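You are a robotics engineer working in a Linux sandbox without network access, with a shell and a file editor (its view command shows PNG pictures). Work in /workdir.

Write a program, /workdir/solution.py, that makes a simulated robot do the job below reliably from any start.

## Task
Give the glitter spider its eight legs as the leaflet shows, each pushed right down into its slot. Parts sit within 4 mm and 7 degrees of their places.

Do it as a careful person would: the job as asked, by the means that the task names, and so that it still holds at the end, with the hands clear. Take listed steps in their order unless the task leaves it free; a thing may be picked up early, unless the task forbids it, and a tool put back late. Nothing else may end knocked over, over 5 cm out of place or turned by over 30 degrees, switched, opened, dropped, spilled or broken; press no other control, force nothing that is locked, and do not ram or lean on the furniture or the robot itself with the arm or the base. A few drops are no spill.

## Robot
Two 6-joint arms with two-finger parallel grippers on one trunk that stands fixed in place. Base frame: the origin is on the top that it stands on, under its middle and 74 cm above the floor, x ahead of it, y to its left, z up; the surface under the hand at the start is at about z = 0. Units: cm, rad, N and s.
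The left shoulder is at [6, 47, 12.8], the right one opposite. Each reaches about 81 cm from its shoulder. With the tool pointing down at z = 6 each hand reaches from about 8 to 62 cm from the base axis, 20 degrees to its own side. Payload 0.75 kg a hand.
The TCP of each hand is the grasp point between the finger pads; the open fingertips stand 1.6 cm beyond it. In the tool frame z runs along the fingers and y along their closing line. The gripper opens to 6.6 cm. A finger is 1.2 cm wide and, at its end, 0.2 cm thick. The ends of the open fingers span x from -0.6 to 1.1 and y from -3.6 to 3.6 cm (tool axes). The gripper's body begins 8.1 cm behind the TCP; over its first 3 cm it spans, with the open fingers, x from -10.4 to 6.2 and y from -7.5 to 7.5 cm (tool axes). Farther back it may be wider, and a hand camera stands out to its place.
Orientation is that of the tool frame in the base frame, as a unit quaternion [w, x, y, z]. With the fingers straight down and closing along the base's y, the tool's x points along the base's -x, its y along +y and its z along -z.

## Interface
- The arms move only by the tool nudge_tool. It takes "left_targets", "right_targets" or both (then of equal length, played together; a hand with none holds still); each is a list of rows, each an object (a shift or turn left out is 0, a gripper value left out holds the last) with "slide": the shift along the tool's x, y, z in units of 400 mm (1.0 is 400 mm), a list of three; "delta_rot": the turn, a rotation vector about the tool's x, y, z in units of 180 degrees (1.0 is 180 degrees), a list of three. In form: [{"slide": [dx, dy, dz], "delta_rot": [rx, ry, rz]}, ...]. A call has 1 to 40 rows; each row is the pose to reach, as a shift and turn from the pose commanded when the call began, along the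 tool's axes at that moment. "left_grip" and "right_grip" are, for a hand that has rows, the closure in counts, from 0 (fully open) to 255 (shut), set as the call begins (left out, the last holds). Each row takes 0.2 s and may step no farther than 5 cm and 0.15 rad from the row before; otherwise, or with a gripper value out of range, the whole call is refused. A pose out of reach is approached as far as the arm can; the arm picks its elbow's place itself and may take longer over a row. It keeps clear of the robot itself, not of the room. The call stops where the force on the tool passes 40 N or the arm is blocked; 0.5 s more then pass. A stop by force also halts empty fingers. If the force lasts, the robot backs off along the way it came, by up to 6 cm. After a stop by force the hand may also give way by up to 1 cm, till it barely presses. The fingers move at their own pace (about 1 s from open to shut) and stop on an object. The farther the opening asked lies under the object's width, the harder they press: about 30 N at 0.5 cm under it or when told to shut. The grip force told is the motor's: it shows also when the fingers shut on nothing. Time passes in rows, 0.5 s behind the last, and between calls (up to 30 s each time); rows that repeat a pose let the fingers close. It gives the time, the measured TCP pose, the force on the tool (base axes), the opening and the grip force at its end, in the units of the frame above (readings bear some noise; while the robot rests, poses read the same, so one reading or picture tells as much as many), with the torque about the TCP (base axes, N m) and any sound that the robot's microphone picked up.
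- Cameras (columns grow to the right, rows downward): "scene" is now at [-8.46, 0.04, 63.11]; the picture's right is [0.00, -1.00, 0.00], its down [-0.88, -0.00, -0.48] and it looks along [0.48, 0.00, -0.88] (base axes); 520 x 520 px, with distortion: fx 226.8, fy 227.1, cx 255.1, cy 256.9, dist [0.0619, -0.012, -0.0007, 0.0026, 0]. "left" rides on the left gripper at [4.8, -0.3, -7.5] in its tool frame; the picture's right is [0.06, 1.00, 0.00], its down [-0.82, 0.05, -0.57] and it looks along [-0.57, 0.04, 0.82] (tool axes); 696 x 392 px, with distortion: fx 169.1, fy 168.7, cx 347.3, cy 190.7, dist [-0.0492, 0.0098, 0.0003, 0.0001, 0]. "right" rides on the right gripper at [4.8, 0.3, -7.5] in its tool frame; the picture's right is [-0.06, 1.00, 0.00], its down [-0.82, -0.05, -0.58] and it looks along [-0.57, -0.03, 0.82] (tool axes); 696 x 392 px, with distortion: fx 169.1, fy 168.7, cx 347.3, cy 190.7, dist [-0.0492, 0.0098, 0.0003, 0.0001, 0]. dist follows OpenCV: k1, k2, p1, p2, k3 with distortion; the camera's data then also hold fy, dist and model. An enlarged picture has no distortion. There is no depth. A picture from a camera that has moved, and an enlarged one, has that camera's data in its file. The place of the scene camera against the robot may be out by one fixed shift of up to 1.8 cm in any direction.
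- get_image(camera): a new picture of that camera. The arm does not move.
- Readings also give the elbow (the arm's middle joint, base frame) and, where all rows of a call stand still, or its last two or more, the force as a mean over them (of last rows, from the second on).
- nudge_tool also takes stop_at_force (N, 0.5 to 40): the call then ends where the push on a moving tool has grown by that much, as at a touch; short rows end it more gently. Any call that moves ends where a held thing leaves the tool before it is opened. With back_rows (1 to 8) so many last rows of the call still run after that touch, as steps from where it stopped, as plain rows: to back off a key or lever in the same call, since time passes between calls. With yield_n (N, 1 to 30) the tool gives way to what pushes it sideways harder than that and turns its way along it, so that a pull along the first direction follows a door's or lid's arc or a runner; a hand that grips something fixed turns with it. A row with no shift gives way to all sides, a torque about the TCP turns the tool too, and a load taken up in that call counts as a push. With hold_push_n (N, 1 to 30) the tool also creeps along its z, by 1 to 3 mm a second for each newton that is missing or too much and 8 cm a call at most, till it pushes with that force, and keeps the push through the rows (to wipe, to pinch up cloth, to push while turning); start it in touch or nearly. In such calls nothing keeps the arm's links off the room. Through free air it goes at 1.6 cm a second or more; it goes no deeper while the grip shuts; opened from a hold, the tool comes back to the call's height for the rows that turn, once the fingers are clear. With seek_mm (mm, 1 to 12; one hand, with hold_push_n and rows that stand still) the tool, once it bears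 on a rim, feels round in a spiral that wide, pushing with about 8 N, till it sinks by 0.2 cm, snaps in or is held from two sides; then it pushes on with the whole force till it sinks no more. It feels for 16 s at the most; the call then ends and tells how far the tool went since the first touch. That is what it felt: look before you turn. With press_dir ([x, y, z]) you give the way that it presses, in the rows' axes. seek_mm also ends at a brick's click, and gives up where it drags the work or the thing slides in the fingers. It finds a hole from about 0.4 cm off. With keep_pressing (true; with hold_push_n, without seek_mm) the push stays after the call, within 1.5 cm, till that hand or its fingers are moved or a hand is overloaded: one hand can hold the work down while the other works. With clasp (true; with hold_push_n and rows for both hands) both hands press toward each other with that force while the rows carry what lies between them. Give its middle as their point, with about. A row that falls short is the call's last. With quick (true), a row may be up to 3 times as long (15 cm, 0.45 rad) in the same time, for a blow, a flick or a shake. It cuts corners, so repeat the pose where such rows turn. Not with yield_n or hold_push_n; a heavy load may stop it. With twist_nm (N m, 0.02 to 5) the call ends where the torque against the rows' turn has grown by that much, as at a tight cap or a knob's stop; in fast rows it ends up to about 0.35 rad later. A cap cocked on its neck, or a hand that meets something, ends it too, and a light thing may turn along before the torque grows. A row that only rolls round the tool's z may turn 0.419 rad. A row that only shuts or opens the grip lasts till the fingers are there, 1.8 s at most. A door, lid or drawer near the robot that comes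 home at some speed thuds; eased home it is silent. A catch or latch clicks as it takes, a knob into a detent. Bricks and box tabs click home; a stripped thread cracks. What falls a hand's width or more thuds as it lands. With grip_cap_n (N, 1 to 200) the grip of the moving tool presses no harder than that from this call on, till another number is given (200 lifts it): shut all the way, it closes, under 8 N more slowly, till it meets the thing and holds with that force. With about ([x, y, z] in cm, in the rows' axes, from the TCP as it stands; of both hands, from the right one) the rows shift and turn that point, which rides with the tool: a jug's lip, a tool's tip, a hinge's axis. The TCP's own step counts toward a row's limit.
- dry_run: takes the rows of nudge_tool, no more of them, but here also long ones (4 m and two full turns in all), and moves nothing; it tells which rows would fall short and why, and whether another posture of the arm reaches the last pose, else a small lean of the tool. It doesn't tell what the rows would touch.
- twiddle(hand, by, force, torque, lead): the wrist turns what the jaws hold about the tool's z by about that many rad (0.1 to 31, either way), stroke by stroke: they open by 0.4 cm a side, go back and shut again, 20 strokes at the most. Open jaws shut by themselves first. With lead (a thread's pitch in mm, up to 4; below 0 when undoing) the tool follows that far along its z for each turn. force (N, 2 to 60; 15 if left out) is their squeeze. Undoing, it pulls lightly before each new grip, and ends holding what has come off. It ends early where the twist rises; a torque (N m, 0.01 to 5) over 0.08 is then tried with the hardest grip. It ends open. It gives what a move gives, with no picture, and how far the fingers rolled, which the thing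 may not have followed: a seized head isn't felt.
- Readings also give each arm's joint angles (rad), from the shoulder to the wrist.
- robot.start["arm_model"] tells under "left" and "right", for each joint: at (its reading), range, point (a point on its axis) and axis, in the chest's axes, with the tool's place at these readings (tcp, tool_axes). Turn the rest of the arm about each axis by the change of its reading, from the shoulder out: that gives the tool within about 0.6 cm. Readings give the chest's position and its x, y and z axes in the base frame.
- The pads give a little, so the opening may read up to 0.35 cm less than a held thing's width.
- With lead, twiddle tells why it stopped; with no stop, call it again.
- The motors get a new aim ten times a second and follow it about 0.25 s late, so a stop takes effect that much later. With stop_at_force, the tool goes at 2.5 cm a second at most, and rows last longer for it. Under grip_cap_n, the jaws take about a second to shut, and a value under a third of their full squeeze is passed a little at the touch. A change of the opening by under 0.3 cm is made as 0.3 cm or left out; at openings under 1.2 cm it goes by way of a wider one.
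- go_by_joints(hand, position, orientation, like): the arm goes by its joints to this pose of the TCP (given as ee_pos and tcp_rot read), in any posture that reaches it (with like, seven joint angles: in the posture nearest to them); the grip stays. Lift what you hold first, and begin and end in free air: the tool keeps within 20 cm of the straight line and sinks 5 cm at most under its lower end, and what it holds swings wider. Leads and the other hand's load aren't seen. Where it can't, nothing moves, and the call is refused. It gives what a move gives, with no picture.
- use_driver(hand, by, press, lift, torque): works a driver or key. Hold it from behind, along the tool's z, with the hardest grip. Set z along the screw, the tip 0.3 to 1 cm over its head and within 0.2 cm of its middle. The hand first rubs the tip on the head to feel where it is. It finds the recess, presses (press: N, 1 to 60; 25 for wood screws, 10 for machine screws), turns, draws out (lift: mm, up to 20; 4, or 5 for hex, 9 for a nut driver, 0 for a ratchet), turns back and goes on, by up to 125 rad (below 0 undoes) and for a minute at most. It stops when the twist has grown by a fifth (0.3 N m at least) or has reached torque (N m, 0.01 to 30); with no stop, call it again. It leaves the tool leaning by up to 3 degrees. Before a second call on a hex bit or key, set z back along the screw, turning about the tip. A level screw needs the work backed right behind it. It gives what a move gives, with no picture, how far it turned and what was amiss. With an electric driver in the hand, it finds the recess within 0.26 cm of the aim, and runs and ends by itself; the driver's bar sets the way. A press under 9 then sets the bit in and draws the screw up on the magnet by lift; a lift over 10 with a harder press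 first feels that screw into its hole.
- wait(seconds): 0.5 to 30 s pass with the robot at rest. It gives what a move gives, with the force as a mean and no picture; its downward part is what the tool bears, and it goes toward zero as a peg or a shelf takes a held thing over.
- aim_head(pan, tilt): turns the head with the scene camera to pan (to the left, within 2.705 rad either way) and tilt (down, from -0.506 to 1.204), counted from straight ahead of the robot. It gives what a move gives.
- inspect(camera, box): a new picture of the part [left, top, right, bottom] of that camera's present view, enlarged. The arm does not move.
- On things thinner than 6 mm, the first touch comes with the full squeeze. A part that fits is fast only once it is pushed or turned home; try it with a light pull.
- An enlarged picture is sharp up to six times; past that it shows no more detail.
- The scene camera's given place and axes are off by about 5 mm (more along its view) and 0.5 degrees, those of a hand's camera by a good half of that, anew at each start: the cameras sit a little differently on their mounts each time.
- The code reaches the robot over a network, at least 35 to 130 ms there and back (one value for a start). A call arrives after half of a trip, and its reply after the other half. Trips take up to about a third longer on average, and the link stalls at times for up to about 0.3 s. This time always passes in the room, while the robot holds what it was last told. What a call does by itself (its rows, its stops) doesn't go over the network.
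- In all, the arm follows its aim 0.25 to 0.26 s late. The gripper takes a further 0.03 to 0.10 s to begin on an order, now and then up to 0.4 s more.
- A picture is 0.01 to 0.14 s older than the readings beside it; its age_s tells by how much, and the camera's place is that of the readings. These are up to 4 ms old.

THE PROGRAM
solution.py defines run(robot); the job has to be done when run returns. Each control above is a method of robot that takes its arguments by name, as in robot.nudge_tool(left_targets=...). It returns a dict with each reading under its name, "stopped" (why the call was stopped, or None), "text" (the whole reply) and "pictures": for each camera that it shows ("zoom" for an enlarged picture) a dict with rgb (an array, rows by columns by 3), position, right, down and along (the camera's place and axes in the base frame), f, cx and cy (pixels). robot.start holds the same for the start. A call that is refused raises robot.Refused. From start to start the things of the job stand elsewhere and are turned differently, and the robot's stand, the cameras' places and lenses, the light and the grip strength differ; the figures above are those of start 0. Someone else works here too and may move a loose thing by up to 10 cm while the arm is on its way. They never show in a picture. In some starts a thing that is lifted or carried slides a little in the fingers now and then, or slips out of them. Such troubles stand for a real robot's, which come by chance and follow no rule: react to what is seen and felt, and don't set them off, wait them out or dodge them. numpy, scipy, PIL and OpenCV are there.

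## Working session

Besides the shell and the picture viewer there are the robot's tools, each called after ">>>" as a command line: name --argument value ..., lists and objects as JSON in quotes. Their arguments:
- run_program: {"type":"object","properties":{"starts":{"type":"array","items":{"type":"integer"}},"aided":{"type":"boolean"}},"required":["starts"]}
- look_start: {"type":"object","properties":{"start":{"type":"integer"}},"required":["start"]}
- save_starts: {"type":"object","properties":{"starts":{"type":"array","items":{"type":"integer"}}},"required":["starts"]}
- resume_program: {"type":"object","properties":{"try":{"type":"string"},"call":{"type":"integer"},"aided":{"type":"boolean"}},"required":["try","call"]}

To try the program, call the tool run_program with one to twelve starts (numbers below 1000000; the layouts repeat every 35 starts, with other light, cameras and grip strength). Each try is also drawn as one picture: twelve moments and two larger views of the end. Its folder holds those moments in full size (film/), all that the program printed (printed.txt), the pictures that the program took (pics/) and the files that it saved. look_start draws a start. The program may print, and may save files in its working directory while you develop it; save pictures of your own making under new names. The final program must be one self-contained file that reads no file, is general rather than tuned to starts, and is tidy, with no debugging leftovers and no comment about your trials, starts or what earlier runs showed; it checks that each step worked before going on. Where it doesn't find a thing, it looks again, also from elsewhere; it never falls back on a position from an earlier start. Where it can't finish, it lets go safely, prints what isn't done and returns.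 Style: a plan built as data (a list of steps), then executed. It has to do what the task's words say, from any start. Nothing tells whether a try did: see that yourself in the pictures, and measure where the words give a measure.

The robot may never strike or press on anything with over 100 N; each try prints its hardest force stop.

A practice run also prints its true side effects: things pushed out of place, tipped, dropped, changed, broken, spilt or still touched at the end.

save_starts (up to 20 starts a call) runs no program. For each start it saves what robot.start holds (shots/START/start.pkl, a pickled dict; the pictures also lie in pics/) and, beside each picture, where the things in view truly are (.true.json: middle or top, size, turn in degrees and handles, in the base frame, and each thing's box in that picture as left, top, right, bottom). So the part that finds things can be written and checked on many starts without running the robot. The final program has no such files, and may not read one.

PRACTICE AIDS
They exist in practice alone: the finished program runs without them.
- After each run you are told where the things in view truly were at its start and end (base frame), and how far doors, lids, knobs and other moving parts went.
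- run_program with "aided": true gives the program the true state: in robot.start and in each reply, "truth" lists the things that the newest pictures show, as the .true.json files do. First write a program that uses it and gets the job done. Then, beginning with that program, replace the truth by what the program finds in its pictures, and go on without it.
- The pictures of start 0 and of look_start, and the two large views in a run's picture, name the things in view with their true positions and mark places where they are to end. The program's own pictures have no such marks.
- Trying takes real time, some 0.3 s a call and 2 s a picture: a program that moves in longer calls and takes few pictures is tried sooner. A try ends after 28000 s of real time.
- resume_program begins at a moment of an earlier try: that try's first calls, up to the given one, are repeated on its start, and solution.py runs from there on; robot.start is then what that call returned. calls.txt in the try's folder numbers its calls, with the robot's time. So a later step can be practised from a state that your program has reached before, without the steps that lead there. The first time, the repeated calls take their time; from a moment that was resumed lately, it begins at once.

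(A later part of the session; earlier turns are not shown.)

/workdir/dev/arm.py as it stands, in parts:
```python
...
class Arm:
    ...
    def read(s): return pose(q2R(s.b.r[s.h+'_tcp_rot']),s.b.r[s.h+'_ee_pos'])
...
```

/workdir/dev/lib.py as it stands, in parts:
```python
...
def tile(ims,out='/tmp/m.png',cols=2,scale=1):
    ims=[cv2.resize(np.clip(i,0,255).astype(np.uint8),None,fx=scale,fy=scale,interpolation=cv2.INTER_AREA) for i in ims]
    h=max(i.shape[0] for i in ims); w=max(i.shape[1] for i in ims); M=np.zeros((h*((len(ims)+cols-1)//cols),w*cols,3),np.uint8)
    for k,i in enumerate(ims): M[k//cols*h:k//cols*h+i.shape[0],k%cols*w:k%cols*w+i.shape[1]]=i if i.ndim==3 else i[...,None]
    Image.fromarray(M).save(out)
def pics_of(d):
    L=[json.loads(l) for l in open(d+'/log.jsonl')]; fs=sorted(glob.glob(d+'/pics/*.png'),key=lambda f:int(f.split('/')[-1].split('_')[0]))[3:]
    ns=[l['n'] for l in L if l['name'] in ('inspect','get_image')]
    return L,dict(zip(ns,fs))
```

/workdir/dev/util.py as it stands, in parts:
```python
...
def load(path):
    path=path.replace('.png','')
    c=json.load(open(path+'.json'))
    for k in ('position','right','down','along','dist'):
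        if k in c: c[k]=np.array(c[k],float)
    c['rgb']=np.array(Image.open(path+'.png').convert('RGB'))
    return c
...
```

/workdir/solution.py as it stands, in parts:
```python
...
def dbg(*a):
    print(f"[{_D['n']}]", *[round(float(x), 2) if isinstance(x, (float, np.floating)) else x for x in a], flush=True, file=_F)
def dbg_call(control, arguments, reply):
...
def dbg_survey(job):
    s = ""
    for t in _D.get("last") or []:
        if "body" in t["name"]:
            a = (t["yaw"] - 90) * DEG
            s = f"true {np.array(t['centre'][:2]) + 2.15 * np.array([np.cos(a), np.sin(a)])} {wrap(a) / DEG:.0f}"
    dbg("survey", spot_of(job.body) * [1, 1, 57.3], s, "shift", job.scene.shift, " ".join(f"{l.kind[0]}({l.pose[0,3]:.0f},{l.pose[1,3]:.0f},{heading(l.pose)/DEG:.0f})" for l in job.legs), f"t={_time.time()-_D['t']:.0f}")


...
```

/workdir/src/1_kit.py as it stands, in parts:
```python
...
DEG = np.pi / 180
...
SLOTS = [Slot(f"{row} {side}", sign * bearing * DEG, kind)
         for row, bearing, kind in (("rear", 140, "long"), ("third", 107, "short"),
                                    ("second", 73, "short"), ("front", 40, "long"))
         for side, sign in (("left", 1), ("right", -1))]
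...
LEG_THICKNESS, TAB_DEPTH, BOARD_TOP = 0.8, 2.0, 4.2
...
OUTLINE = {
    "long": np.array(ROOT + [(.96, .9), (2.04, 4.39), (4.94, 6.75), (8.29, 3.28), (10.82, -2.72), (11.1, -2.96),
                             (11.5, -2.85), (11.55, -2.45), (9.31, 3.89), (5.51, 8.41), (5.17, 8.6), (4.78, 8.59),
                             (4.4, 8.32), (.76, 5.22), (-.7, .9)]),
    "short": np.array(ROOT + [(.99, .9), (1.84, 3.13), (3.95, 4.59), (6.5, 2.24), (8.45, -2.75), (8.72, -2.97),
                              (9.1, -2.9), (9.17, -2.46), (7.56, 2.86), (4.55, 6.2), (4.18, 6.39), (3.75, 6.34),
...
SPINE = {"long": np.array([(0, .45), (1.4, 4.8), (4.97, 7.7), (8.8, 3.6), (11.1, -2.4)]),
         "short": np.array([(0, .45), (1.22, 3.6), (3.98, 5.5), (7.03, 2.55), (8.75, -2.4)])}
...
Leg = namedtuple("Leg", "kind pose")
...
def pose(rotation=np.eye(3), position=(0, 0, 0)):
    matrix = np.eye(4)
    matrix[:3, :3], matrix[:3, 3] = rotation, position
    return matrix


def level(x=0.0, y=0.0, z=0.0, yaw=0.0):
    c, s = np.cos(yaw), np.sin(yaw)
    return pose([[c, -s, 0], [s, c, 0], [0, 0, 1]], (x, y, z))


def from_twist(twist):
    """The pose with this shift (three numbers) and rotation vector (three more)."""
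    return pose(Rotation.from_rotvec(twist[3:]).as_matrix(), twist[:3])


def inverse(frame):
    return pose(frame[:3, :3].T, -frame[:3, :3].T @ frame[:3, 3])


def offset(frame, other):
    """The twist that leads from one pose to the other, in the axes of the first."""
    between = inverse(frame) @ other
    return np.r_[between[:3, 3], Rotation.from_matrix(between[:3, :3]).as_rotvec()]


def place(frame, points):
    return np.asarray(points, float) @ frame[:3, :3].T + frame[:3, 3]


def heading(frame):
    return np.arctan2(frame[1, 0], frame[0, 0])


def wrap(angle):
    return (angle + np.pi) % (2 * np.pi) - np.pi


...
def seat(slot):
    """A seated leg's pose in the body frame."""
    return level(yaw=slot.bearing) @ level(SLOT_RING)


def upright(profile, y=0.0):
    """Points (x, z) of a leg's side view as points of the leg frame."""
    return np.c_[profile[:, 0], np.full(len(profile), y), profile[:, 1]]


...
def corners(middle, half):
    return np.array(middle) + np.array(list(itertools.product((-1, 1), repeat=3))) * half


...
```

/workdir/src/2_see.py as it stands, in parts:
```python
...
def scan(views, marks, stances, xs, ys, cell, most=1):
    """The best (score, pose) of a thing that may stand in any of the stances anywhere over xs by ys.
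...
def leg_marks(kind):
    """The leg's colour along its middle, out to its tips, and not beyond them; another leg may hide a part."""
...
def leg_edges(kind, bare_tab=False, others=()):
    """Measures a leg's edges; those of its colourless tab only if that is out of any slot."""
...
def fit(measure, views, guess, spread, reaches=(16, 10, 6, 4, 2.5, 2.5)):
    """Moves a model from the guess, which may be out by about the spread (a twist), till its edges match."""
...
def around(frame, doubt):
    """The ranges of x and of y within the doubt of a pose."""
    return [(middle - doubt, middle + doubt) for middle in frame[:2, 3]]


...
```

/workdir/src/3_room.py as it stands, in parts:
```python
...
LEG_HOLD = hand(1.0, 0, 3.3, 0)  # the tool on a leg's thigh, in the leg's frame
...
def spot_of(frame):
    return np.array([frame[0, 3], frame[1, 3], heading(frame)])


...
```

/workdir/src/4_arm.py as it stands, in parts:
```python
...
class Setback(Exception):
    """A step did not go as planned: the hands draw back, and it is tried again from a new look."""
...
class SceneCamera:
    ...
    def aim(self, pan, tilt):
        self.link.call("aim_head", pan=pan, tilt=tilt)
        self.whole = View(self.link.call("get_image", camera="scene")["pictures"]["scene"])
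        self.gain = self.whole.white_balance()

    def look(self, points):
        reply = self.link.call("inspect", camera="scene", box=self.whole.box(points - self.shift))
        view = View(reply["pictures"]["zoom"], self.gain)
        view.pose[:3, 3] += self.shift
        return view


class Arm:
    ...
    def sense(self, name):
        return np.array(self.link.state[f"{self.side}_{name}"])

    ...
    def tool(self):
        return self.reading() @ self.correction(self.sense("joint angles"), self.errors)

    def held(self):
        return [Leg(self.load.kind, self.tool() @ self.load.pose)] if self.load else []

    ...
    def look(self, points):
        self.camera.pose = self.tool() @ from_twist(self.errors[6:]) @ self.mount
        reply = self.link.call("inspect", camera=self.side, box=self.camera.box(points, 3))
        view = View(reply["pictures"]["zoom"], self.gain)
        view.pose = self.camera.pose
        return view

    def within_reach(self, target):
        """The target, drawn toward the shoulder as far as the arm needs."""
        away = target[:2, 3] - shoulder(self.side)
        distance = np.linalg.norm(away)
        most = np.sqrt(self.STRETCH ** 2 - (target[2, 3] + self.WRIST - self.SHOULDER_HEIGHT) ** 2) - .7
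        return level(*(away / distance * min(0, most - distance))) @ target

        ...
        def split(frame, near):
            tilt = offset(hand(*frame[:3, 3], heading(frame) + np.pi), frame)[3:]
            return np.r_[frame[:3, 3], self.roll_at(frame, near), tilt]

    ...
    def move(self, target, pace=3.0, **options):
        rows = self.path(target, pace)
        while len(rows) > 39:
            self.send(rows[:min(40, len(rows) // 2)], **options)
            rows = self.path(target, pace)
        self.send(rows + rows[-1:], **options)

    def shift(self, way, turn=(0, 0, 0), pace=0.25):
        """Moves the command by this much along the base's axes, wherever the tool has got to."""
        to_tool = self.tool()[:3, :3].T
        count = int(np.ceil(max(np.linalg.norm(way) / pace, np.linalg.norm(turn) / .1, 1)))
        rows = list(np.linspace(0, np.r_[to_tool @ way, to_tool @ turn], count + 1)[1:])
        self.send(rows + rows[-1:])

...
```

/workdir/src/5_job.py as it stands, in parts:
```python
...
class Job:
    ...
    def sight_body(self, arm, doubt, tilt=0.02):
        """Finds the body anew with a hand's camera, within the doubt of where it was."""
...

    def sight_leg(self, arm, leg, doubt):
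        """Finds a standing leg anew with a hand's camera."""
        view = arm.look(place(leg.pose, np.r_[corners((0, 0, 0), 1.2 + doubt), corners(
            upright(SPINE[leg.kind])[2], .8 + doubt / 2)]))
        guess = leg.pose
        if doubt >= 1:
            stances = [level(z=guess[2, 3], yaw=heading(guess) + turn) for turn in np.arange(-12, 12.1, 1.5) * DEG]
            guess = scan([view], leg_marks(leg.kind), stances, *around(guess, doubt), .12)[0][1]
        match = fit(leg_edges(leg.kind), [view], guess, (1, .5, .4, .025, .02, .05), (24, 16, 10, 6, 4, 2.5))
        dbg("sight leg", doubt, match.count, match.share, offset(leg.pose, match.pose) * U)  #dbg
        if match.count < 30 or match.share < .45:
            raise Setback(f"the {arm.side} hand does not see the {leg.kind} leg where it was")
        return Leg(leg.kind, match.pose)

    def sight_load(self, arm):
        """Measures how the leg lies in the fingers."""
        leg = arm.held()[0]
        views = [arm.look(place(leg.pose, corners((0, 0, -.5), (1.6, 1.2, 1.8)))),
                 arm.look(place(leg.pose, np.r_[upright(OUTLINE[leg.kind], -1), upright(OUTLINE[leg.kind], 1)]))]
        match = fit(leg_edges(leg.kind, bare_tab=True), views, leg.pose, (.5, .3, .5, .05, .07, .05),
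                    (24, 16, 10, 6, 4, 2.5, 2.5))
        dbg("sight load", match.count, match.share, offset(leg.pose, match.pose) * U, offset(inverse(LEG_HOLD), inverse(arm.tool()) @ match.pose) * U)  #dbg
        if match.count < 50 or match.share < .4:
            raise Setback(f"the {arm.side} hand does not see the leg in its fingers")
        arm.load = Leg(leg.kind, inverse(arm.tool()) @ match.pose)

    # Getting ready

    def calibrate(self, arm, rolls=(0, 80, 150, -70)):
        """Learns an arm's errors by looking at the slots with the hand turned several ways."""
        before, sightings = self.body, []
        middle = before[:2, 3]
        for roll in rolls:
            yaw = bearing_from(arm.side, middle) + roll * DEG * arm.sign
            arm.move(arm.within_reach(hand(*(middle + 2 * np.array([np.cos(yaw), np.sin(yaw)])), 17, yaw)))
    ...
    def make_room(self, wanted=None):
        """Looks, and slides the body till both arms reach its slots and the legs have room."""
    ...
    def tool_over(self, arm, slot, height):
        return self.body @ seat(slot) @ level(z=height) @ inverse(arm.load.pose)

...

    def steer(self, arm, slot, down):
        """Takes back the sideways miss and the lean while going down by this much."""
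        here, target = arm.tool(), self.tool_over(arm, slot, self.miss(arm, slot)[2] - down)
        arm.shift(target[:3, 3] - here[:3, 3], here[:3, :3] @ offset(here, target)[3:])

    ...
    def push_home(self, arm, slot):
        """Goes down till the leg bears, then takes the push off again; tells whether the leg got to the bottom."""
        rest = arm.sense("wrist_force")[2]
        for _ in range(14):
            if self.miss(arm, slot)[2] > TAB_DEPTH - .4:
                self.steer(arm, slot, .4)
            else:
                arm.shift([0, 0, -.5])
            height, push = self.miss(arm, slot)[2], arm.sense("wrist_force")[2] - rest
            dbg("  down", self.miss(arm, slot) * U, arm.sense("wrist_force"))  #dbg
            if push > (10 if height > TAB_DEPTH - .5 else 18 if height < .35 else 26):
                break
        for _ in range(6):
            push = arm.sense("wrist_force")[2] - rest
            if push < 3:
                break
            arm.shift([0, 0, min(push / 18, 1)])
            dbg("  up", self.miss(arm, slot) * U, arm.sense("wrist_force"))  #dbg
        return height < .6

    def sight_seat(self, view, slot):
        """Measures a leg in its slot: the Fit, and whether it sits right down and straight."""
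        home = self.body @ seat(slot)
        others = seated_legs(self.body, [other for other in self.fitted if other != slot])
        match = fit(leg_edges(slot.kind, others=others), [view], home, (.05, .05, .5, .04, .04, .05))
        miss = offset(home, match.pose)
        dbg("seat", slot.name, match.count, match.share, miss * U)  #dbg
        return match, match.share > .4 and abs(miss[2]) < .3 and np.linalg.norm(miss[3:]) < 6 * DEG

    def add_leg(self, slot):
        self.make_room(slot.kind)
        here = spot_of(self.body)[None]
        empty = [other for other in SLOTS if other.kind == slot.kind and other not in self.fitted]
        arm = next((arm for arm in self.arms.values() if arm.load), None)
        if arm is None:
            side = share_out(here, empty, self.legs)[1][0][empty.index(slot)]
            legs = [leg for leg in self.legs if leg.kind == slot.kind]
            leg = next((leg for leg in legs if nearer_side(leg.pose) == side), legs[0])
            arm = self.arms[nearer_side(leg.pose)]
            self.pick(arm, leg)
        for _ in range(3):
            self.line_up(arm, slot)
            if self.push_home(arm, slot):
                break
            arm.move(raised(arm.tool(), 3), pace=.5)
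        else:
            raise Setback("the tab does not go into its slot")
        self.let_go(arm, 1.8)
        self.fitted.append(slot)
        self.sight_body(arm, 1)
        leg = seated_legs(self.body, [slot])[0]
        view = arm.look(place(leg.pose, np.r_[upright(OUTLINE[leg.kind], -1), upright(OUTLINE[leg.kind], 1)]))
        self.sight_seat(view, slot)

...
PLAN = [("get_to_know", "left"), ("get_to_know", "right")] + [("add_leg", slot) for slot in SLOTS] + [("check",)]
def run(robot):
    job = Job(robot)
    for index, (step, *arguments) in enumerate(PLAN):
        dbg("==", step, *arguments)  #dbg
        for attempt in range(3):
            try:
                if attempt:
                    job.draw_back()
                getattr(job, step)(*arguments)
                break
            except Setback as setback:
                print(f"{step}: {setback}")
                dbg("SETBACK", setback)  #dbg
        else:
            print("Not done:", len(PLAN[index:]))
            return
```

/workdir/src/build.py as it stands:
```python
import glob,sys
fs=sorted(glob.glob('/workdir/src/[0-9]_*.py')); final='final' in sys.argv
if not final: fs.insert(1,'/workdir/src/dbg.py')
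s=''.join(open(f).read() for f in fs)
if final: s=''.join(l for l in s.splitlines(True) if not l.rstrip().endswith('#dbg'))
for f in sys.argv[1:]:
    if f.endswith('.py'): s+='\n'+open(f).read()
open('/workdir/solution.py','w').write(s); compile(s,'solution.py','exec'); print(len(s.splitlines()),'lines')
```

```bash
cd /workdir && nproc && free -g && ls runs | tail -20 && ls runs/013_start36 && cat runs/013_start36/dbg.txt | cut -c1-170 | head -150
```

```text
2
               total        used        free      shared  buff/cache   available
Mem:               3           0           3           0           0           3
Swap:              0           0           0
007_start0
008_start13
009_start0
010_start35
010_start36
010_start37
011_start38
011_start42
011_start44
011_start49
011_start51
011_start53
011_start56
011_start59
011_start60
011_start61
011_start65
011_start69
012_start36
013_start36
calls.txt
dbg.txt
film
film.png
log.jsonl
pics
printed.txt
solution.py
[0] == get_to_know left
[8] scene body 1.0 296 0.88
[8] survey [ 38.1   4.5 110.5] true [38.1  5.3] 111 shift [ 0.   0.  -1.8] l(27,-18,-111) l(38,-22,-111) l(36,26,95) s(30,26,95) s(24,25,94) l(42,27,95) s(32,-20,-110) s(
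[8] ease -5.15
[8] slide left 4.5 [ 38.1   4.5 110.5] [ 22.5   2.  118. ]
[10] sight body 4 307 0.91 [ 12.3 -12.5  -0.7  -3.1  -1.3  -3. ]
[11] sight body 0.3 320 0.95 [-0.1 -0.   0.4  0.3 -0.  -0. ]
[13] sight body 1.5 335 1.0 [-1.   4.8 -0.1  0.5  0.2 -0.1]
[15] sight body 1.5 303 0.9 [ 0.2 -0.2  0.2 -0.1 -0.1  0.1]
[15] calibrated left 0.53 [-0.2 -0.  -0.   2.8 -0.2  3.2] [-0.3 -0.2  0. ] [ 2.9  3.4  0.   0.   0.  -0.1]
[18] scene body 1.0 296 0.88
[22] sight body 2 308 0.92 [-0.5 -1.   0.9  0.2  0.3  0.1]
[24] SETBACK the left arm was stopped: stopped in row 9 (left hand): the force on the tool changed by as much as was asked; the commanded pose now lies on the row's line,
[30] scene body 0.98 300 0.89
[30] survey [ 40.    9.6 129.7] true [40.4 10.2] 130 shift [-0.4  0.2 -1.8] l(37,-22,-110) l(26,-17,-111) s(23,25,95) l(35,26,95) l(41,27,95) s(32,-20,-111) s(29,26,95) s
[30] ease -9.22
[30] slide left 4.5 [ 40.    9.6 129.7] [ 22.5   2.  122.2]
[34] sight body 2 309 0.92 [-1.  -0.7  0.3  0.3  0.1  0.1]
[43] held 4.51
[55] scene body 0.99 307 0.91
[55] survey [ 22.1   2.  122.6] true [22.7  2.6] 123 shift [-0.4  0.2 -1.8] l(38,-22,-111) l(26,-18,-111) l(35,26,95) s(23,25,95) l(41,27,95) s(29,26,95) s(32,-20,-111) s
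[55] ease 3.2
[57] sight body 4 310 0.92 [ 1.3 -1.5 -0.9 -0.3 -0.2 -0.1]
[58] sight body 0.3 311 0.93 [ 0.  -0.1  0.4  0.3  0.1 -0. ]
[60] sight body 1.5 319 0.95 [ 0.8  5.5 -0.1  0.6  0.2  0.1]
[62] sight body 1.5 332 0.99 [-0.6  0.1 -0.  -0.2 -0.   0.1]
[64] sight body 1.5 300 0.89 [ 0.1  0.1 -0.  -0.1 -0.6 -0. ]
[64] calibrated left 0.58 [-0.2 -0.1  0.   2.8 -0.3  3.1] [-0.3 -0.3 -0. ] [ 0.6 -1.2  0.   0.   0.  -0.2]
[67] scene body 0.99 308 0.92
[67] == get_to_know right
[71] scene body 0.99 307 0.91
[71] survey [ 22.2   2.1 122.6] true [22.7  2.6] 123 shift [-0.3  0.3 -1.8] l(38,-22,-111) l(26,-17,-111) l(36,27,95) s(23,25,94) s(29,26,94) l(41,27,95) s(32,-20,-110) s
[71] ease 3.29
[73] sight body 4 307 0.91 [  4.7 -10.   -1.3   1.1  -2.   -2.8]
[74] sight body 0.3 301 0.9 [0.1 0.1 0.5 0.4 0.1 0. ]
[76] sight body 1.5 322 0.96 [-7.8  3.2 -0.4 -0.3 -0.2  0. ]
[78] sight body 1.5 315 0.94 [ 0.4  1.2 -0.3 -0.6 -0.3 -0. ]
[80] sight body 1.5 306 0.91 [ 0.4  0.3 -0.5  0.  -0.4 -0. ]
[80] calibrated right 0.74 [ 0.5  0.1 -0.2 -2.3  0.6 -2.3] [ 0.6  0.3 -0. ] [-5.1 -7.2  0.   0.   0.  -0.4]
[83] scene body 0.99 309 0.92
[83] == add_leg Slot(name='rear left', bearing=2.443460952792061, kind='long')
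[87] scene body 0.99 307 0.91
[87] survey [ 22.6   2.1 122.6] true [22.7  2.6] 123 shift [ 0.1  0.2 -1.8] l(27,-17,-111) l(38,-22,-111) l(36,27,95) s(24,25,94) s(30,26,95) s(33,-20,-110) l(42,27,95) s
[87] ease 3.34
[91] sight leg 2.5 146 0.91 [-3.8  5.4  2.5  2.4 -0.2  1.4]
[93] sight leg 0.5 141 0.92 [-0.2 -0.9  1.6 -0.5  0.6 -0.2]
[95] sight leg 0.3 107 0.9 [-0.2 -0.4  0.1 -0.3  0.6 -0.3]
[97] at leg [ 0.2 -0.7 -0.2  0.1  0.  -0.1]
[104] sight load 181 0.68 [-0.  -0.8  1.   0.2 -0.9  0.8] [-0.1 -0.2  2.2  0.3 -0.9  0.9]
[106] sight body 3 330 0.98 [ 2.6  3.9 -0.9 -0.4  0.1 -0.3]
[108] sight body 1 271 0.83 [ 0.2 -0.6  0.9  0.3  0.7  0.3]
[110] sight load 168 0.67 [-0.8  0.1 -0.8 -0.2  3.7 -0.5] [-0.9 -0.1  1.4  0.1  2.8  0.4]
[113] sight body 0.2 236 0.8 [ 0.2 -0.1  0.3  0.5 -0.6 -0.1]
[113]   hover [ 1.9 -0.3 40.8  1.  -0.5 -0.4]
[114]   hover [-2.  -0.2 39.7  0.3 -0.1  0.2]
[115]   hover [-1.  -0.3 36.4 -0.  -0.1  0.1]
[116]   hover [ 1.6  1.7 33.6  0.2 -0.5  0.2]
[117]   hover [ 0.5  2.  29.4  0.1 -0.1  0.2]
[118]   hover [-1.4  1.2 24.6  0.1  0.1  0.1]
[119]   hover [-1.4  1.  24.4 -0.   0.1  0.1]
[120]   hover [-1.4  0.1 23.4 -0.2  0.2  0.1]
[122]   down [ 1.5  0.7 21.6  0.  -0.4 -0. ] [ 0.  -0.2  1.3]
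[123]   down [ 1.7  0.7 21.3  0.3 -0.6 -0.2] [ 1.  -2.7  9.4]
[124]   down [ 1.5  0.7 21.3  0.3 -0.4 -0.2] [-0.2  1.8  7.8]
[125]   down [ 1.5  0.8 21.3  0.4 -0.3 -0.2] [-0.7  3.1 12.1]
[126]   up [-1.7 -0.4 16.9 -0.1  0.8 -0. ] [ 0.9 -0.9  0.3]
[129] sight body 3 330 0.98 [ 2.8 -0.3 -1.2 -0.8 -0.1 -1.5]
[131] sight body 1 281 0.88 [ 0.6 -0.5  0.7  0.2  0.1  0.2]
[133] sight load 193 0.73 [-0.1  0.1  0.4  0.3 -0.7 -0.2] [-1.  -0.   1.8  0.4  2.1  0.2]
[136] sight body 0.2 240 0.79 [ 0.1 -0.1  0.4  0.6 -0.3 -0. ]
[136]   hover [-0.  -2.5 43.2  0.7  0.2 -0.3]
[137]   hover [-0.4 -3.  35.4 -0.   0.5 -0.3]
[138]   hover [ 2.6  1.5 33.6  0.3 -0.4 -0.1]
[139]   hover [ 1.2  0.8 29.4  0.2 -0.3 -0.1]
[140]   hover [-1.4  1.  25.2  0.   0.   0.2]
[141]   hover [-1.7  0.9 24.3 -0.2  0.2  0.2]
[142]   hover [-1.5  0.4 24.1 -0.2  0.2 -0. ]
[143]   hover [-0.   0.8 22.6 -0.1 -0.1  0. ]
[144]   down [ 0.9  1.6 21.8  0.  -0.3  0.1] [0.8 0.5 3.3]
[145]   down [-0.2  1.2 20.1  0.2 -0.1  0.4] [ 0.4 -0.1  4.7]
[146]   down [-1.4  0.  12.6 -0.1  0.4  0.2] [-0.1  0.2  1.1]
[147]   down [-0.6  0.6  9.5  0.1  0.3  0.3] [ 0.8 -0.6  1.2]
[148]   down [-0.9  0.6  3.1 -0.1  0.5  0.3] [0.6 0.5 1.6]
[149]   down [-0.6  0.5  2.2 -0.1  0.5  0.2] [-0.6  1.6 10.6]
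[150]   down [-0.   0.8  2.1  0.2  0.1  0.2] [-0.5  4.6 14.7]
[151]   down [ 0.2  0.9  2.   0.3 -0.2  0.3] [-0.6  5.4 18.1]
[152]   down [ 0.5  1.   2.   0.4 -0.6  0.3] [-2.7  8.6 23.2]
[153]   up [ 0.5  0.9  2.   0.4 -0.4  0.4] [-2.2  6.6 11.2]
[154]   up [ 0.2  0.7  2.   0.3 -0.2  0.3] [-0.4  3.1  5.2]
[155]   up [-0.4  0.2  2.   0.1 -0.   0.3] [0.  3.2 2.4]
[160] sight body 1 260 0.87 [ 0.2  0.1 -0.7 -0.6  0.   0.1]
[161] seat rear left 134 0.89 [ 0.6 -0.1  4.  -0.1  0.7  0.3]
[161] == add_leg Slot(name='rear right', bearing=-2.443460952792061, kind='long')
[167] scene body 0.99 274 0.9
[167] survey [ 22.5   2.4 121.3] true [22.6  3. ] 121 shift [ 0.1  0.2 -1.8] l(42,27,95) l(38,-22,-111) l(27,-17,-111) s(29,26,95) s(23,26,94) s(33,-20,-110) s(44,-24,-11
[167] ease 3.23
[171] sight leg 2.5 119 0.89 [-2.6 -0.4 -3.3 -0.9  0.5 -0.6]
[173] sight leg 0.5 94 0.93 [ 0.   0.2 -0.2  0.1  0.2  0.4]
[175] sight leg 0.3 148 1.0 [-0.5 -0.2  0.8 -0.2  0.1 -0.4]
[176] at leg [-1.2  1.3  1.3  0.2 -0.   0.2]
[183] sight load 183 0.66 [ 0.   0.9 -0.4 -0.4 -0.  -0.6] [-1.4  0.1  1.8 -0.2  0.  -0.5]
[185] sight body 3 297 0.99 [-2.4 -3.1 -0.6 -0.3 -0.2 -0.3]
[187] sight body 1 268 0.96 [ 0.4 -0.8  0.7  0.2  0.1 -0.1]
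[189] sight load 173 0.68 [-0.1  0.  -0.9  0.3  0.7  0.3] [-1.5  0.1  0.9  0.1  0.7 -0.2]
[192] sight body 0.2 266 0.97 [ 0.5  0.2  0.2  0.3 -0.1  0.1]
[192]   hover [ 0.2 -0.1 35.9  0.4  0.2  0. ]
[193]   hover [ 1.5 -0.1 35.7  0.5 -0.2 -0.2]
[194]   hover [ 1.4 -1.2 35.2  0.1 -0.1 -0.3]
[195]   hover [ 1.4  0.3 31.3  0.2 -0.2 -0.3]
[196]   hover [-0.5  1.3 26.   0.1  0.2 -0.2]
[197]   hover [-0.5  1.1 25.7  0.1  0.2 -0.2]
[198]   hover [ 1.1 -0.  23.6 -0.2 -0.3  0.2]
[199]   hover [ 0.1  0.2 23.  -0.2 -0.3  0.3]
[200]   down [-1.5  0.1 18.5  0.1  0.   0.2] [1.4 3.3 0.8]
[201]   down [-1.  -0.2 14.7  0.1  0.   0.2] [0.9 2.8 1.2]
[202]   down [-1.4  0.  12.7  0.2  0.   0.2] [ 0.  -0.5  1. ]
[203]   down [-1.4  0.7 10.8  0.4  0.1  0.2] [0.1 0.3 1.2]
[204]   down [-1.1  0.6  5.4  0.4  0.1  0.2] [-0.4 -0.4  1.2]
[205]   down [-0.9  1.   1.3  0.6  0.1  0.3] [0.3 0.9 5.2]
[206]   down [-0.6  1.5  0.8  0.7  0.1  0.1] [ 0.5 -0.4 12.5]
[207]   down [-0.5  1.6  0.6  0.9 -0.1  0.2] [-0.6 -1.6 16. ]
[208]   down [-0.6  1.9  0.5  1.1 -0.   0.2] [-2.2 -8.5 20.3]
[209]   up [-0.5  1.6  0.5  1.1 -0.   0.2] [-1.4 -5.5  8.4]
[210]   up [-0.4  1.3  0.6  0.8 -0.1  0.2] [-1.4 -3.3  5.1]
[211]   up [-0.5  0.6  0.5  0.7  0.   0.1] [-1.6 -4.8  2.4]
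[216] sight body 1 253 0.96 [-0.3  0.2 -0.2  0.  -0.  -0. ]
[217] seat rear right 97 0.96 [-0.4 -0.1  0.9 -0.1  0.3  0.2]
[217] == add_leg Slot(name='third left', bearing=1.8675022996339325, kind='short')
[223] scene body 0.96 242 0.91
[223] survey [ 22.5   2.5 121.3] true [22.6  3. ] 121 shift [ 0.1  0.2 -1.8] l(42,27,95) l(27,-18,-112) s(44,-24,-111) s(23,26,95) s(29,26,94) s(32,-20,-110) t=404
[223] ease 3.22
[227] sight leg 2.5 105 0.76 [-6.6 -2.9 -2.3 -0.7  8.6 -1.6]
[229] sight leg 0.5 95 0.73 [-1.9 -1.   3.4 -1.2 -1.3 -0.4]
[231] sight leg 0.3 99 0.8 [ 6.3  0.1  3.9 -0.1 -1.6  0.1]
[232] at leg [ 0.7  0.5 -1.3 -0.1  0.6 -0.3]
[239] sight load 106 0.65 [-16.4   1.2  -4.2  -0.2  25.   -0.5] [-16.2   0.2  -5.4  -0.3  24.7  -0.7]
[242] sight body 3 106 0.82 [-2.3 -2.2 -1.4  1.   0.  -0.3]
[244] sight body 1 103 0.79 [ 0.1 -1.1  1.5  0.   0.4  0.1]
[246] sight load 195 0.92 [ 0.  -0.2  3.  -0.3  3.7  0.2] [-14.9   0.1  -2.6  -0.5  28.4  -0.5]
[249] sight body 0.2 105 0.81 [ 0.2 -0.   0.2 -0.  -0.  -0. ]
[249]   hover [-0.3 -0.2 60.6 -0.5  2.7  0.1]
[250]   hover [ 2.5  0.6 53.9 -0.3  1.6  0.2]
[251]   hover [ 4.6  0.2 52.7 -0.4  1.   0.4]
[252]   hover [ 5.4 -0.4 47.7 -0.3  0.4  0.3]
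[253]   hover [ 4.2 -0.5 43.2 -0.3  0.2  0.3]
[254]   hover [ 1.   0.1 38.2 -0.2  0.2  0.2]
[255]   hover [ 0.1 -0.2 32.5 -0.1  0.  -0. ]
[256]   hover [-1.1 -0.4 28.   0.   0.  -0.1]
[258]   down [ 0.1  1.1 13.2  0.4 -0.7 -0.3] [ 4.1 11.7  1.1]
[259]   down [ 0.   0.8  8.2  0.4 -0.7 -0.2] [3.1 9.6 0.1]
```

View /workdir/start0/pics/000_scene.png

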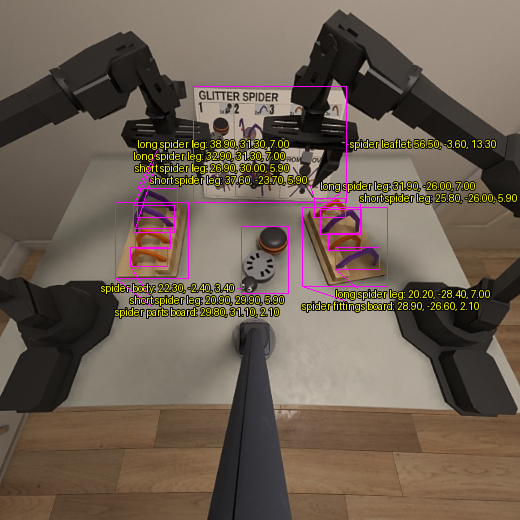

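```bash
cd /workdir && sed -n '84,165p' runs/013_start36/calls.txt | cut -c1-60 | awk 'NR%4==0' | head -30; tail -32 runs/013_start36/dbg.txt | cut -c1-200; python3 - <<'E'
import json
L=[json.loads(l) for l in open('/workdir/runs/013_start36/log.jsonl')]
ks=set()
for l in L: ks|=set(l['r'].keys())
print(ks)
print([ (l['n'],l['r'].get('sound')) for l in L if l['r'].get('sound')])
E
```

```text
87 132.1 s inspect
91 143.8 s inspect
95 148.9 s inspect
99 153.8 s nudge_tool
103 159.0 s inspect
107 167.2 s nudge_tool
111 168.9 s nudge_tool
115 173.6 s nudge_tool
119 178.6 s nudge_tool
123 182.9 s nudge_tool
127 189.0 s nudge_tool
131 192.2 s inspect
135 195.6 s nudge_tool
139 199.9 s nudge_tool
143 204.1 s nudge_tool
147 208.9 s nudge_tool
151 213.7 s nudge_tool
155 219.2 s nudge_tool
159 224.6 s nudge_tool
163 230.3 s nudge_tool
[232] at leg [ 0.7  0.5 -1.3 -0.1  0.6 -0.3]
[239] sight load 106 0.65 [-16.4   1.2  -4.2  -0.2  25.   -0.5] [-16.2   0.2  -5.4  -0.3  24.7  -0.7]
[242] sight body 3 106 0.82 [-2.3 -2.2 -1.4  1.   0.  -0.3]
[244] sight body 1 103 0.79 [ 0.1 -1.1  1.5  0.   0.4  0.1]
[246] sight load 195 0.92 [ 0.  -0.2  3.  -0.3  3.7  0.2] [-14.9   0.1  -2.6  -0.5  28.4  -0.5]
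[249] sight body 0.2 105 0.81 [ 0.2 -0.   0.2 -0.  -0.  -0. ]
[249]   hover [-0.3 -0.2 60.6 -0.5  2.7  0.1]
[250]   hover [ 2.5  0.6 53.9 -0.3  1.6  0.2]
[251]   hover [ 4.6  0.2 52.7 -0.4  1.   0.4]
[252]   hover [ 5.4 -0.4 47.7 -0.3  0.4  0.3]
[253]   hover [ 4.2 -0.5 43.2 -0.3  0.2  0.3]
[254]   hover [ 1.   0.1 38.2 -0.2  0.2  0.2]
[255]   hover [ 0.1 -0.2 32.5 -0.1  0.  -0. ]
[256]   hover [-1.1 -0.4 28.   0.   0.  -0.1]
[258]   down [ 0.1  1.1 13.2  0.4 -0.7 -0.3] [ 4.1 11.7  1.1]
[259]   down [ 0.   0.8  8.2  0.4 -0.7 -0.2] [3.1 9.6 0.1]
[260]   down [-0.   1.   2.8  0.5 -0.7 -0.2] [ 3.4 10.5  0.9]
[261]   down [-0.   0.9  2.3  0.4 -0.7 -0.2] [0.3 5.7 2.2]
[262]   down [-0.2  0.9  2.2  0.3 -0.4 -0.1] [2.7 7.  6.8]
[263]   down [-0.5  0.9  2.   0.3  0.1 -0.2] [ 1.7  4.8 10.4]
[264]   down [-0.6  0.6  2.1  0.   0.3  0. ] [ 1.6  4.1 13.1]
[265]   down [-0.6  0.5  2.  -0.1  0.5  0. ] [ 1.2  2.7 17. ]
[266]   down [-0.7  0.1  1.9 -0.3  0.8  0.2] [-0.7 -2.7 18.4]
[267]   down [-1.  -0.3  1.9 -0.6  1.   0.3] [-0.8  1.6 23.2]
[268]   up [-1.  -0.1  1.9 -0.4  0.8  0.4] [-0.5 -0.7 14.4]
[269]   up [-0.9  0.   2.  -0.4  0.7  0.4] [-0.4 -1.9  6.9]
[270]   up [-0.6  0.4  2.  -0.3  0.5  0.6] [-4.1 -6.2  4. ]
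[275] sight body 1 21 0.14 [ 1.7  9.2  2.2 -2.9 -2.   1.3]
[275] SETBACK the right hand does not see the body where it was
[281] scene body 0.9 203 0.89
[281] survey [ 22.1   2.  124.9] true [22.3  2.6] 125 shift [ 0.1  0.2 -1.8] l(41,27,95) l(26,-17,-112) s(23,26,94) s(29,26,95) s(32,-20,-111) t=532
[281] ease 2.95
{'right_moment', '2.59 times; it has an f, cx and cy of its own', 'right_wrist_force', '2.90 times; it has an f, cx and cy of its own', 'right_tcp_rot', '2.46 times; it has an f, cx and cy of its own', 'taken', 'left_mean force', 'chest position', '1.79 times; it has an f, cx and cy of its own', '5.30 times; it has an f, cx and cy of its own', 'right_mean force', '2.66 times; it has an f, cx and cy of its own', '2.40 times; it has an f, cx and cy of its own', 'left_gripper_force', '2.91 times; it has an f, cx and cy of its own', '3.48 times; it has an f, cx and cy of its own', 'stopped', '3.69 times; it has an f, cx and cy of its own', '2.78 times; it has an f, cx and cy of its own', '3.00 times; it has an f, cx and cy of its own', '2.96 times; it has an f, cx and cy of its own', 'clock', '4.53 times; it has an f, cx and cy of its own', "right joints allow a turn about the tool's z of", '5.32 times; it has an f, cx and cy of its own', '6.43 times; it has an f, cx and cy of its own', '2.72 times; it has an f, cx and cy of its own', '2.06 times; it has an f, cx and cy of its own', '5.12 times; it has an f, cx and cy of its own', '1.70 times; it has an f, cx and cy of its own', '2.43 times; it has an f, cx and cy of its own', '5.02 times; it has an f, cx and cy of its own', 'right_width', '2.82 times; it has an f, cx and cy of its own', '2.39 times; it has an f, cx and cy of its own', '3.46 times; it has an f, cx and cy of its own', '4.98 times; it has an f, cx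 and cy of its own', '2.31 times; it has an f, cx and cy of its own', '5.56 times; it has an f, cx and cy of its own', '2.88 times; it has an f, cx and cy of its own', '2.70 times; it has an f, cx and cy of its own', 'left_width', 'chest axes', '5.15 times; it has an f, cx and cy of its own', '1.75 times; it has an f, cx and cy of its own', '2.37 times; it has an f, cx and cy of its own', "left joints allow a turn about the tool's z of", '2.73 times; it has an f, cx and cy of its own', '3.39 times; it has an f, cx and cy of its own', 'left_ee_pos', '1.88 times; it has an f, cx and cy of its own', '2.87 times; it has an f, cx and cy of its own', 'stopped in row 9 (left hand)', '4.97 times; it has an f, cx and cy of its own', '2.50 times; it has an f, cx and cy of its own', 'left_wrist_force', '2.19 times; it has an f, cx and cy of its own', '2.79 times; it has an f, cx and cy of its own', 'right hand out of reach, approached as far as the arm can', '2.65 times; it has an f, cx and cy of its own', '5.68 times; it has an f, cx and cy of its own', '2.81 times; it has an f, cx and cy of its own', '2.05 times; it has an f, cx and cy of its own', 'right_gripper_force', '2.47 times; it has an f, cx and cy of its own', 'left_elbow', '5.22 times; it has an f, cx and cy of its own', '1.76 times; it has an f, cx and cy of its own', 'right_ee_pos', '1.72 times; it has an f, cx and cy of its own', '3.01 times; it has an f, cx and cy of its own', '3.63 times; it has an f, cx and cy of its own', '6.14 times; it has an f, cx and cy of its own', '2.30 times; it has an f, cx and cy of its own', '2.53 times; it has an f, cx and cy of its own', '2.67 times; it has an f, cx and cy of its own', '3.60 times; it has an f, cx and cy of its own', '2.51 times; it has an f, cx and cy of its own', 'right_elbow',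 'head pan, tilt', 'left_tcp_rot', 'left_joint angles', '5.07 times; it has an f, cx and cy of its own', '3.06 times; it has an f, cx and cy of its own', '2.99 times; it has an f, cx and cy of its own', '2.55 times; it has an f, cx and cy of its own', 'left_moment', '2.56 times; it has an f, cx and cy of its own', 'right_joint angles', '2.97 times; it has an f, cx and cy of its own', '2.71 times; it has an f, cx and cy of its own', '2.69 times; it has an f, cx and cy of its own', '3.07 times; it has an f, cx and cy of its own'}
[]
```

```bash
cd /workdir && ls runs/011_start38/pics | head -30; cat dev/util.py
```

```text
000_left.json
000_left.png
000_right.json
000_right.png
000_scene.json
000_scene.png
005_scene.json
005_scene.png
006_zoom.json
006_zoom.png
007_zoom.json
007_zoom.png
008_zoom.json
008_zoom.png
009_zoom.json
009_zoom.png
010_zoom.json
010_zoom.png
011_zoom.json
011_zoom.png
012_zoom.json
012_zoom.png
014_zoom.json
014_zoom.png
017_zoom.json
017_zoom.png
import numpy as np, json, cv2, glob
from PIL import Image
def load(path):
    path=path.replace('.png','')
    c=json.load(open(path+'.json'))
    for k in ('position','right','down','along','dist'):
        if k in c: c[k]=np.array(c[k],float)
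    c['rgb']=np.array(Image.open(path+'.png').convert('RGB'))
    return c
def backproj(c,uv,z):
    uv=np.atleast_2d(uv).astype(float)
    x=(uv[:,0]-c['cx'])/c['f']; y=(uv[:,1]-c['cy'])/c.get('fy',c['f'])
    d=x[:,None]*c['right']+y[:,None]*c['down']+c['along']
    return c['position']+d*((z-c['position'][2])/d[:,2])[:,None]
```

```bash
cd /workdir/dev && python3 - <<'E'
from lib import *
L,P=pics_of('/workdir/runs/013_start36')
print(sorted(P)[30:])
ims=[load(P[n])['rgb'] for n in (103,104,113,238,239,161)]
for i in ims: print(i.shape)
tile(ims,'/tmp/m.png',3,0.6)
E
```

```text
[73, 74, 76, 78, 80, 83, 84, 85, 86, 87, 91, 93, 95, 103, 104, 106, 108, 109, 110, 113, 129, 131, 132, 133, 136, 160, 161, 164, 165, 166, 167, 171, 173, 175, 182, 183, 185, 187, 188, 189, 192, 216, 217, 220, 221, 222, 223, 227, 229, 231, 238, 239, 242, 244, 245, 246, 249, 275, 278, 279, 280, 281]
(390, 696, 3)
(390, 696, 3)
(390, 696, 3)
(390, 696, 3)
(390, 696, 3)
(390, 696, 3)
```

View /tmp/m.png

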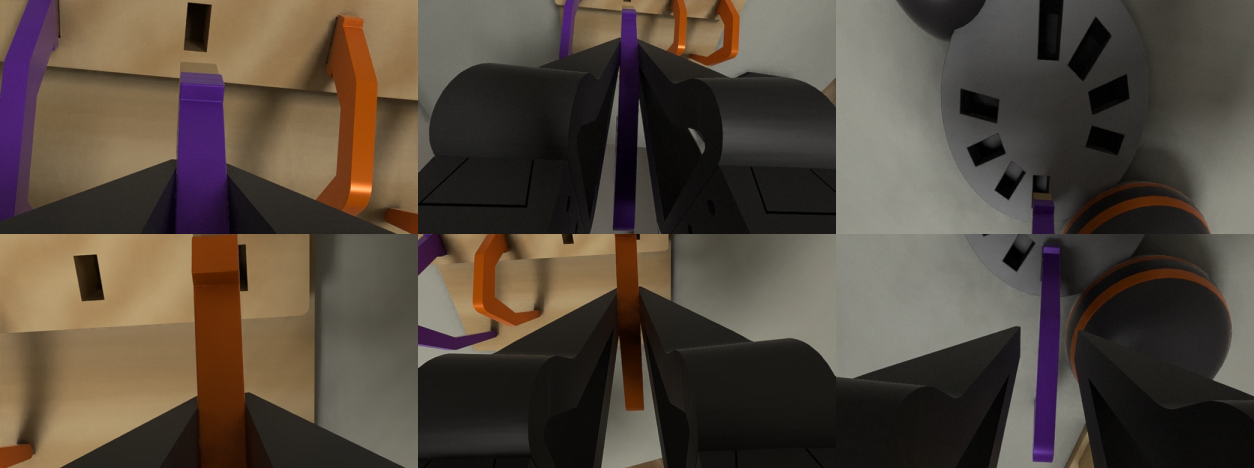

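```bash
cd /workdir && cp -r src src_v1 && python3 - <<'E'
import re
p='src/5_job.py'; s=open(p).read()

old=s[s.index("    def sight_leg(self"):s.index("    # Getting ready")]
new='''    def sight_leg(self, arm, leg, doubt):
        """Finds a standing leg anew with a hand's camera."""
        view = arm.look(place(leg.pose, np.r_[corners((0, 0, 0), 1.2 + doubt), corners(
            upright(SPINE[leg.kind])[2], .8 + doubt / 2)]))
        guess = level(*leg.pose[:3, 3], heading(leg.pose))
        if doubt >= 1:
            stances = [level(z=guess[2, 3], yaw=heading(guess) + turn) for turn in np.arange(-12, 12.1, 1.5) * DEG]
            guess = scan([view], leg_marks(leg.kind), stances, *around(guess, doubt), .12)[0][1]
        match = fit(leg_edges(leg.kind), [view], guess, (1, .5, .05, .003, .002, .05), (24, 16, 10, 6, 4, 2.5))
        dbg("sight leg", doubt, match.count, match.share, offset(leg.pose, match.pose) * U)  #dbg
        if match.count < 30 or match.share < .45:
            raise Setback(f"the {arm.side} hand does not see the {leg.kind} leg where it was")
        return Leg(leg.kind, match.pose)

    def sight_load(self, arm):
        """Measures how the leg lies in the fingers."""
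        leg, measure = arm.held()[0], leg_edges(arm.load.kind, bare_tab=True)
        swung = [arm.tool() @ from_twist((0, 0, 0, 0, -pitch * DEG, 0)) @ arm.load.pose for pitch in (0, 15, 30, -15)]
        views = [arm.look(np.concatenate([place(frame, upright(OUTLINE[leg.kind], y))
                                          for frame in swung for y in (-1, 1)]))]
        for guess in swung:
            rough = fit(measure, views, guess, (.5, .3, .5, .05, .1, .05), (24, 16, 10, 6, 4, 2.5))
            if rough.share > .55:
                break
        views.append(arm.look(place(rough.pose, corners((0, 0, -.5), (1.8, 1.2, 2.0)))))
        match = fit(measure, views, rough.pose, (.5, .3, .5, .05, .07, .05), (24, 16, 10, 6, 4, 2.5, 2.5))
        dbg("sight load", rough.share, match.count, match.share, offset(leg.pose, match.pose) * U, offset(inverse(LEG_HOLD), inverse(arm.tool()) @ match.pose) * U)  #dbg
        if match.count < 50 or match.share < .4:
            raise Setback(f"the {arm.side} hand does not see the leg in its fingers")
        arm.load = Leg(leg.kind, inverse(arm.tool()) @ match.pose)

'''
s=s.replace(old,new)

old=s[s.index("    def steer(self"):s.index("    def sight_seat(self")]
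new='''    def steer(self, arm, slot, down, aim=(0, 0), lean=True):
        """Takes back most of the sideways miss, and the lean, while going down by this much."""
        miss, axes = self.miss(arm, slot), (self.body @ seat(slot))[:3, :3]
        way = axes @ np.r_[.7 * (aim - miss[:2]), -down]
        turn = axes @ (-miss[3:] * lean)
        arm.shift(way + np.cross(turn, arm.tool()[:3, 3] - place(arm.held()[0].pose, (0, 0, -TAB_DEPTH))), turn)

    def line_up(self, arm, slot):
        """Brings the tab to just over its slot."""
        for height, doubt in ((14, 3), (7, 1)):
            arm.move(arm.within_reach(self.tool_over(arm, slot, height)))
            self.sight_body(arm, doubt)
        self.sight_load(arm)
        arm.move(self.tool_over(arm, slot, 4.5), pace=1)
        self.steer(arm, slot, .8)
        self.sight_body(arm, .2, tilt=.01)
        for _ in range(8):
            miss = self.miss(arm, slot)
            dbg("  hover", miss * U)  #dbg
            if miss[2] < TAB_DEPTH + .65 and np.abs(miss[:2]).max() < .12:
                break
            self.steer(arm, slot, np.clip(miss[2] - TAB_DEPTH - .45, 0, .5), lean=np.abs(miss[3:]).max() > DEG)

    def enter(self, arm, slot, rest):
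        """Taps with the tab till it is in the mouth of its slot."""
        taps = 0
        for _ in range(24):
            miss, push = self.miss(arm, slot), arm.sense("wrist_force")[2] - rest
            dbg("  enter", miss * U, push)  #dbg
            if miss[2] < TAB_DEPTH - .5:
                return True
            taps += push > 6
            aim = .03 * taps * np.array([np.cos(2.4 * taps), np.sin(2.4 * taps)])
            self.steer(arm, slot, -push / 12 if push > 6 else .35, aim, lean=False)
        return False

    def push_home(self, arm, slot, rest):
        """Goes down till the leg bears, then takes the push off again; tells whether the leg got to the bottom."""
        for _ in range(14):
            arm.shift([0, 0, -.6])
            height, push = self.miss(arm, slot)[2], arm.sense("wrist_force")[2] - rest
            dbg("  down", self.miss(arm, slot) * U, arm.sense("wrist_force"))  #dbg
            if push > (16 if height < .35 else 26):
                break
        for _ in range(6):
            push = arm.sense("wrist_force")[2] - rest
            if push < 3:
                break
            arm.shift([0, 0, min(push / 16, 1.2)])
            dbg("  up", self.miss(arm, slot) * U, arm.sense("wrist_force"))  #dbg
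        return height < .6

'''
s=s.replace(old,new)
s=s.replace('''        self.make_room(slot.kind)
        here = spot_of''','''        if slot in self.fitted:
            return
        self.make_room(slot.kind)
        here = spot_of''')
s=s.replace('''            if self.push_home(arm, slot):
                break''','''            rest = arm.sense("wrist_force")[2]
            if self.enter(arm, slot, rest) and self.push_home(arm, slot, rest):
                break''')
s=s.replace("home, (.05, .05, .5, .04, .04, .05))","home, (.01, .01, .5, .01, .01, .05))")
s=s.replace('''            except Setback as setback:
                print(f"{step}: {setback}")
                dbg("SETBACK", setback)  #dbg
        else:
            print("Not done:", len(PLAN[index:]))
            return
''','''            except Setback as setback:
                print(f"{step}: {str(setback)[:60]}")
                dbg("SETBACK", setback)  #dbg
        else:
            print("Not done:", step, *arguments)
''')
s=s.replace("    job = Job(robot)\n","    job = Job(robot)\n    _D['job'] = job  #dbg\n")
open(p,'w').write(s)
E
cat > src/dbg.py <<'E'
import json as _json, time as _time, pickle as _pickle
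U = np.array([10, 10, 10, 57.3, 57.3, 57.3])
np.set_printoptions(precision=1, suppress=True, linewidth=200)
_D = {"n": 0, "log": None, "truth": None, "t": _time.time(), "clock": 0, "job": None}
_F = open("dbg.txt", "w")
def dbg(*a):
    print(f"[{_D['n']}]", *[round(float(x), 2) if isinstance(x, (float, np.floating)) else x for x in a], flush=True, file=_F)
def dbg_call(control, arguments, reply):
    _D["n"] += 1
    if _D["log"] is None: _D["log"] = open("log.jsonl", "w")
    if reply.get("truth") and arguments.get("camera") == "scene":
        _D["last"] = reply["truth"]
    r = {k: v for k, v in reply.items() if k not in ("pictures", "text", "truth") and "times; it" not in k}
    t = reply.get("text", "")
    extra = [l for l in t.split("\n") if l and (":" not in l or not l.startswith(("left_", "right_", "chest", "head", "clock", "left joints", "right joints")))]
    if extra and control == "nudge_tool": dbg("TEXT", " | ".join(extra)[:260])
    job, st = _D["job"], None
    if job and control == "inspect":
        st = {"body": job.body, "fitted": [SLOTS.index(s) for s in job.fitted], "shift": job.scene.shift, "gain": job.scene.gain}
        arm = job.arms.get(arguments["camera"])
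        if arm:
            st.update(gain=arm.gain, cam=arm.camera.pose, tool=arm.tool(), errors=arm.errors, load=arm.load and [arm.load.kind, arm.load.pose])
    _D["log"].write(_json.dumps({"n": _D["n"], "wall": round(_time.time() - _D["t"], 1), "name": control, "args": {a: (b[-1] if "targets" in a else b) for a, b in arguments.items()}, "r": r, "truth": reply.get("truth"), "st": st}, default=lambda o: np.asarray(o).tolist()) + "\n"); _D["log"].flush()
def dbg_survey(job):
    s = ""
    for t in _D.get("last") or []:
        if "body" in t["name"]:
            a = (t["yaw"] - 90) * DEG
            s = f"true {np.array(t['centre'][:2]) + 2.15 * np.array([np.cos(a), np.sin(a)])} {wrap(a) / DEG:.0f}"
    dbg("survey", spot_of(job.body) * [1, 1, 57.3], s, "shift", job.scene.shift, " ".join(f"{l.kind[0]}({l.pose[0,3]:.0f},{l.pose[1,3]:.0f},{heading(l.pose)/DEG:.0f})" for l in job.legs), f"t={_time.time()-_D['t']:.0f}")


E
python3 src/build.py && cd dev && python3 - <<'E'
from lib import *
# sign check of the swung guesses: positive pitch should be foot-down (+y turn in the leg frame)
load=inverse(LEG_HOLD)
print(offset(load, from_twist((0,0,0,0,-15*DEG,0))@load)*U)
E
```

```text
1138 lines
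[  8.88   0.    -1.46   0.   -15.     0.  ]
```

```bash
cd /workdir && sed -i 's/from_twist((0, 0, 0, 0, -pitch \* DEG, 0))/from_twist((0, 0, 0, 0, pitch * DEG, 0))/' src/5_job.py && python3 src/build.py
```

```text
1138 lines
```

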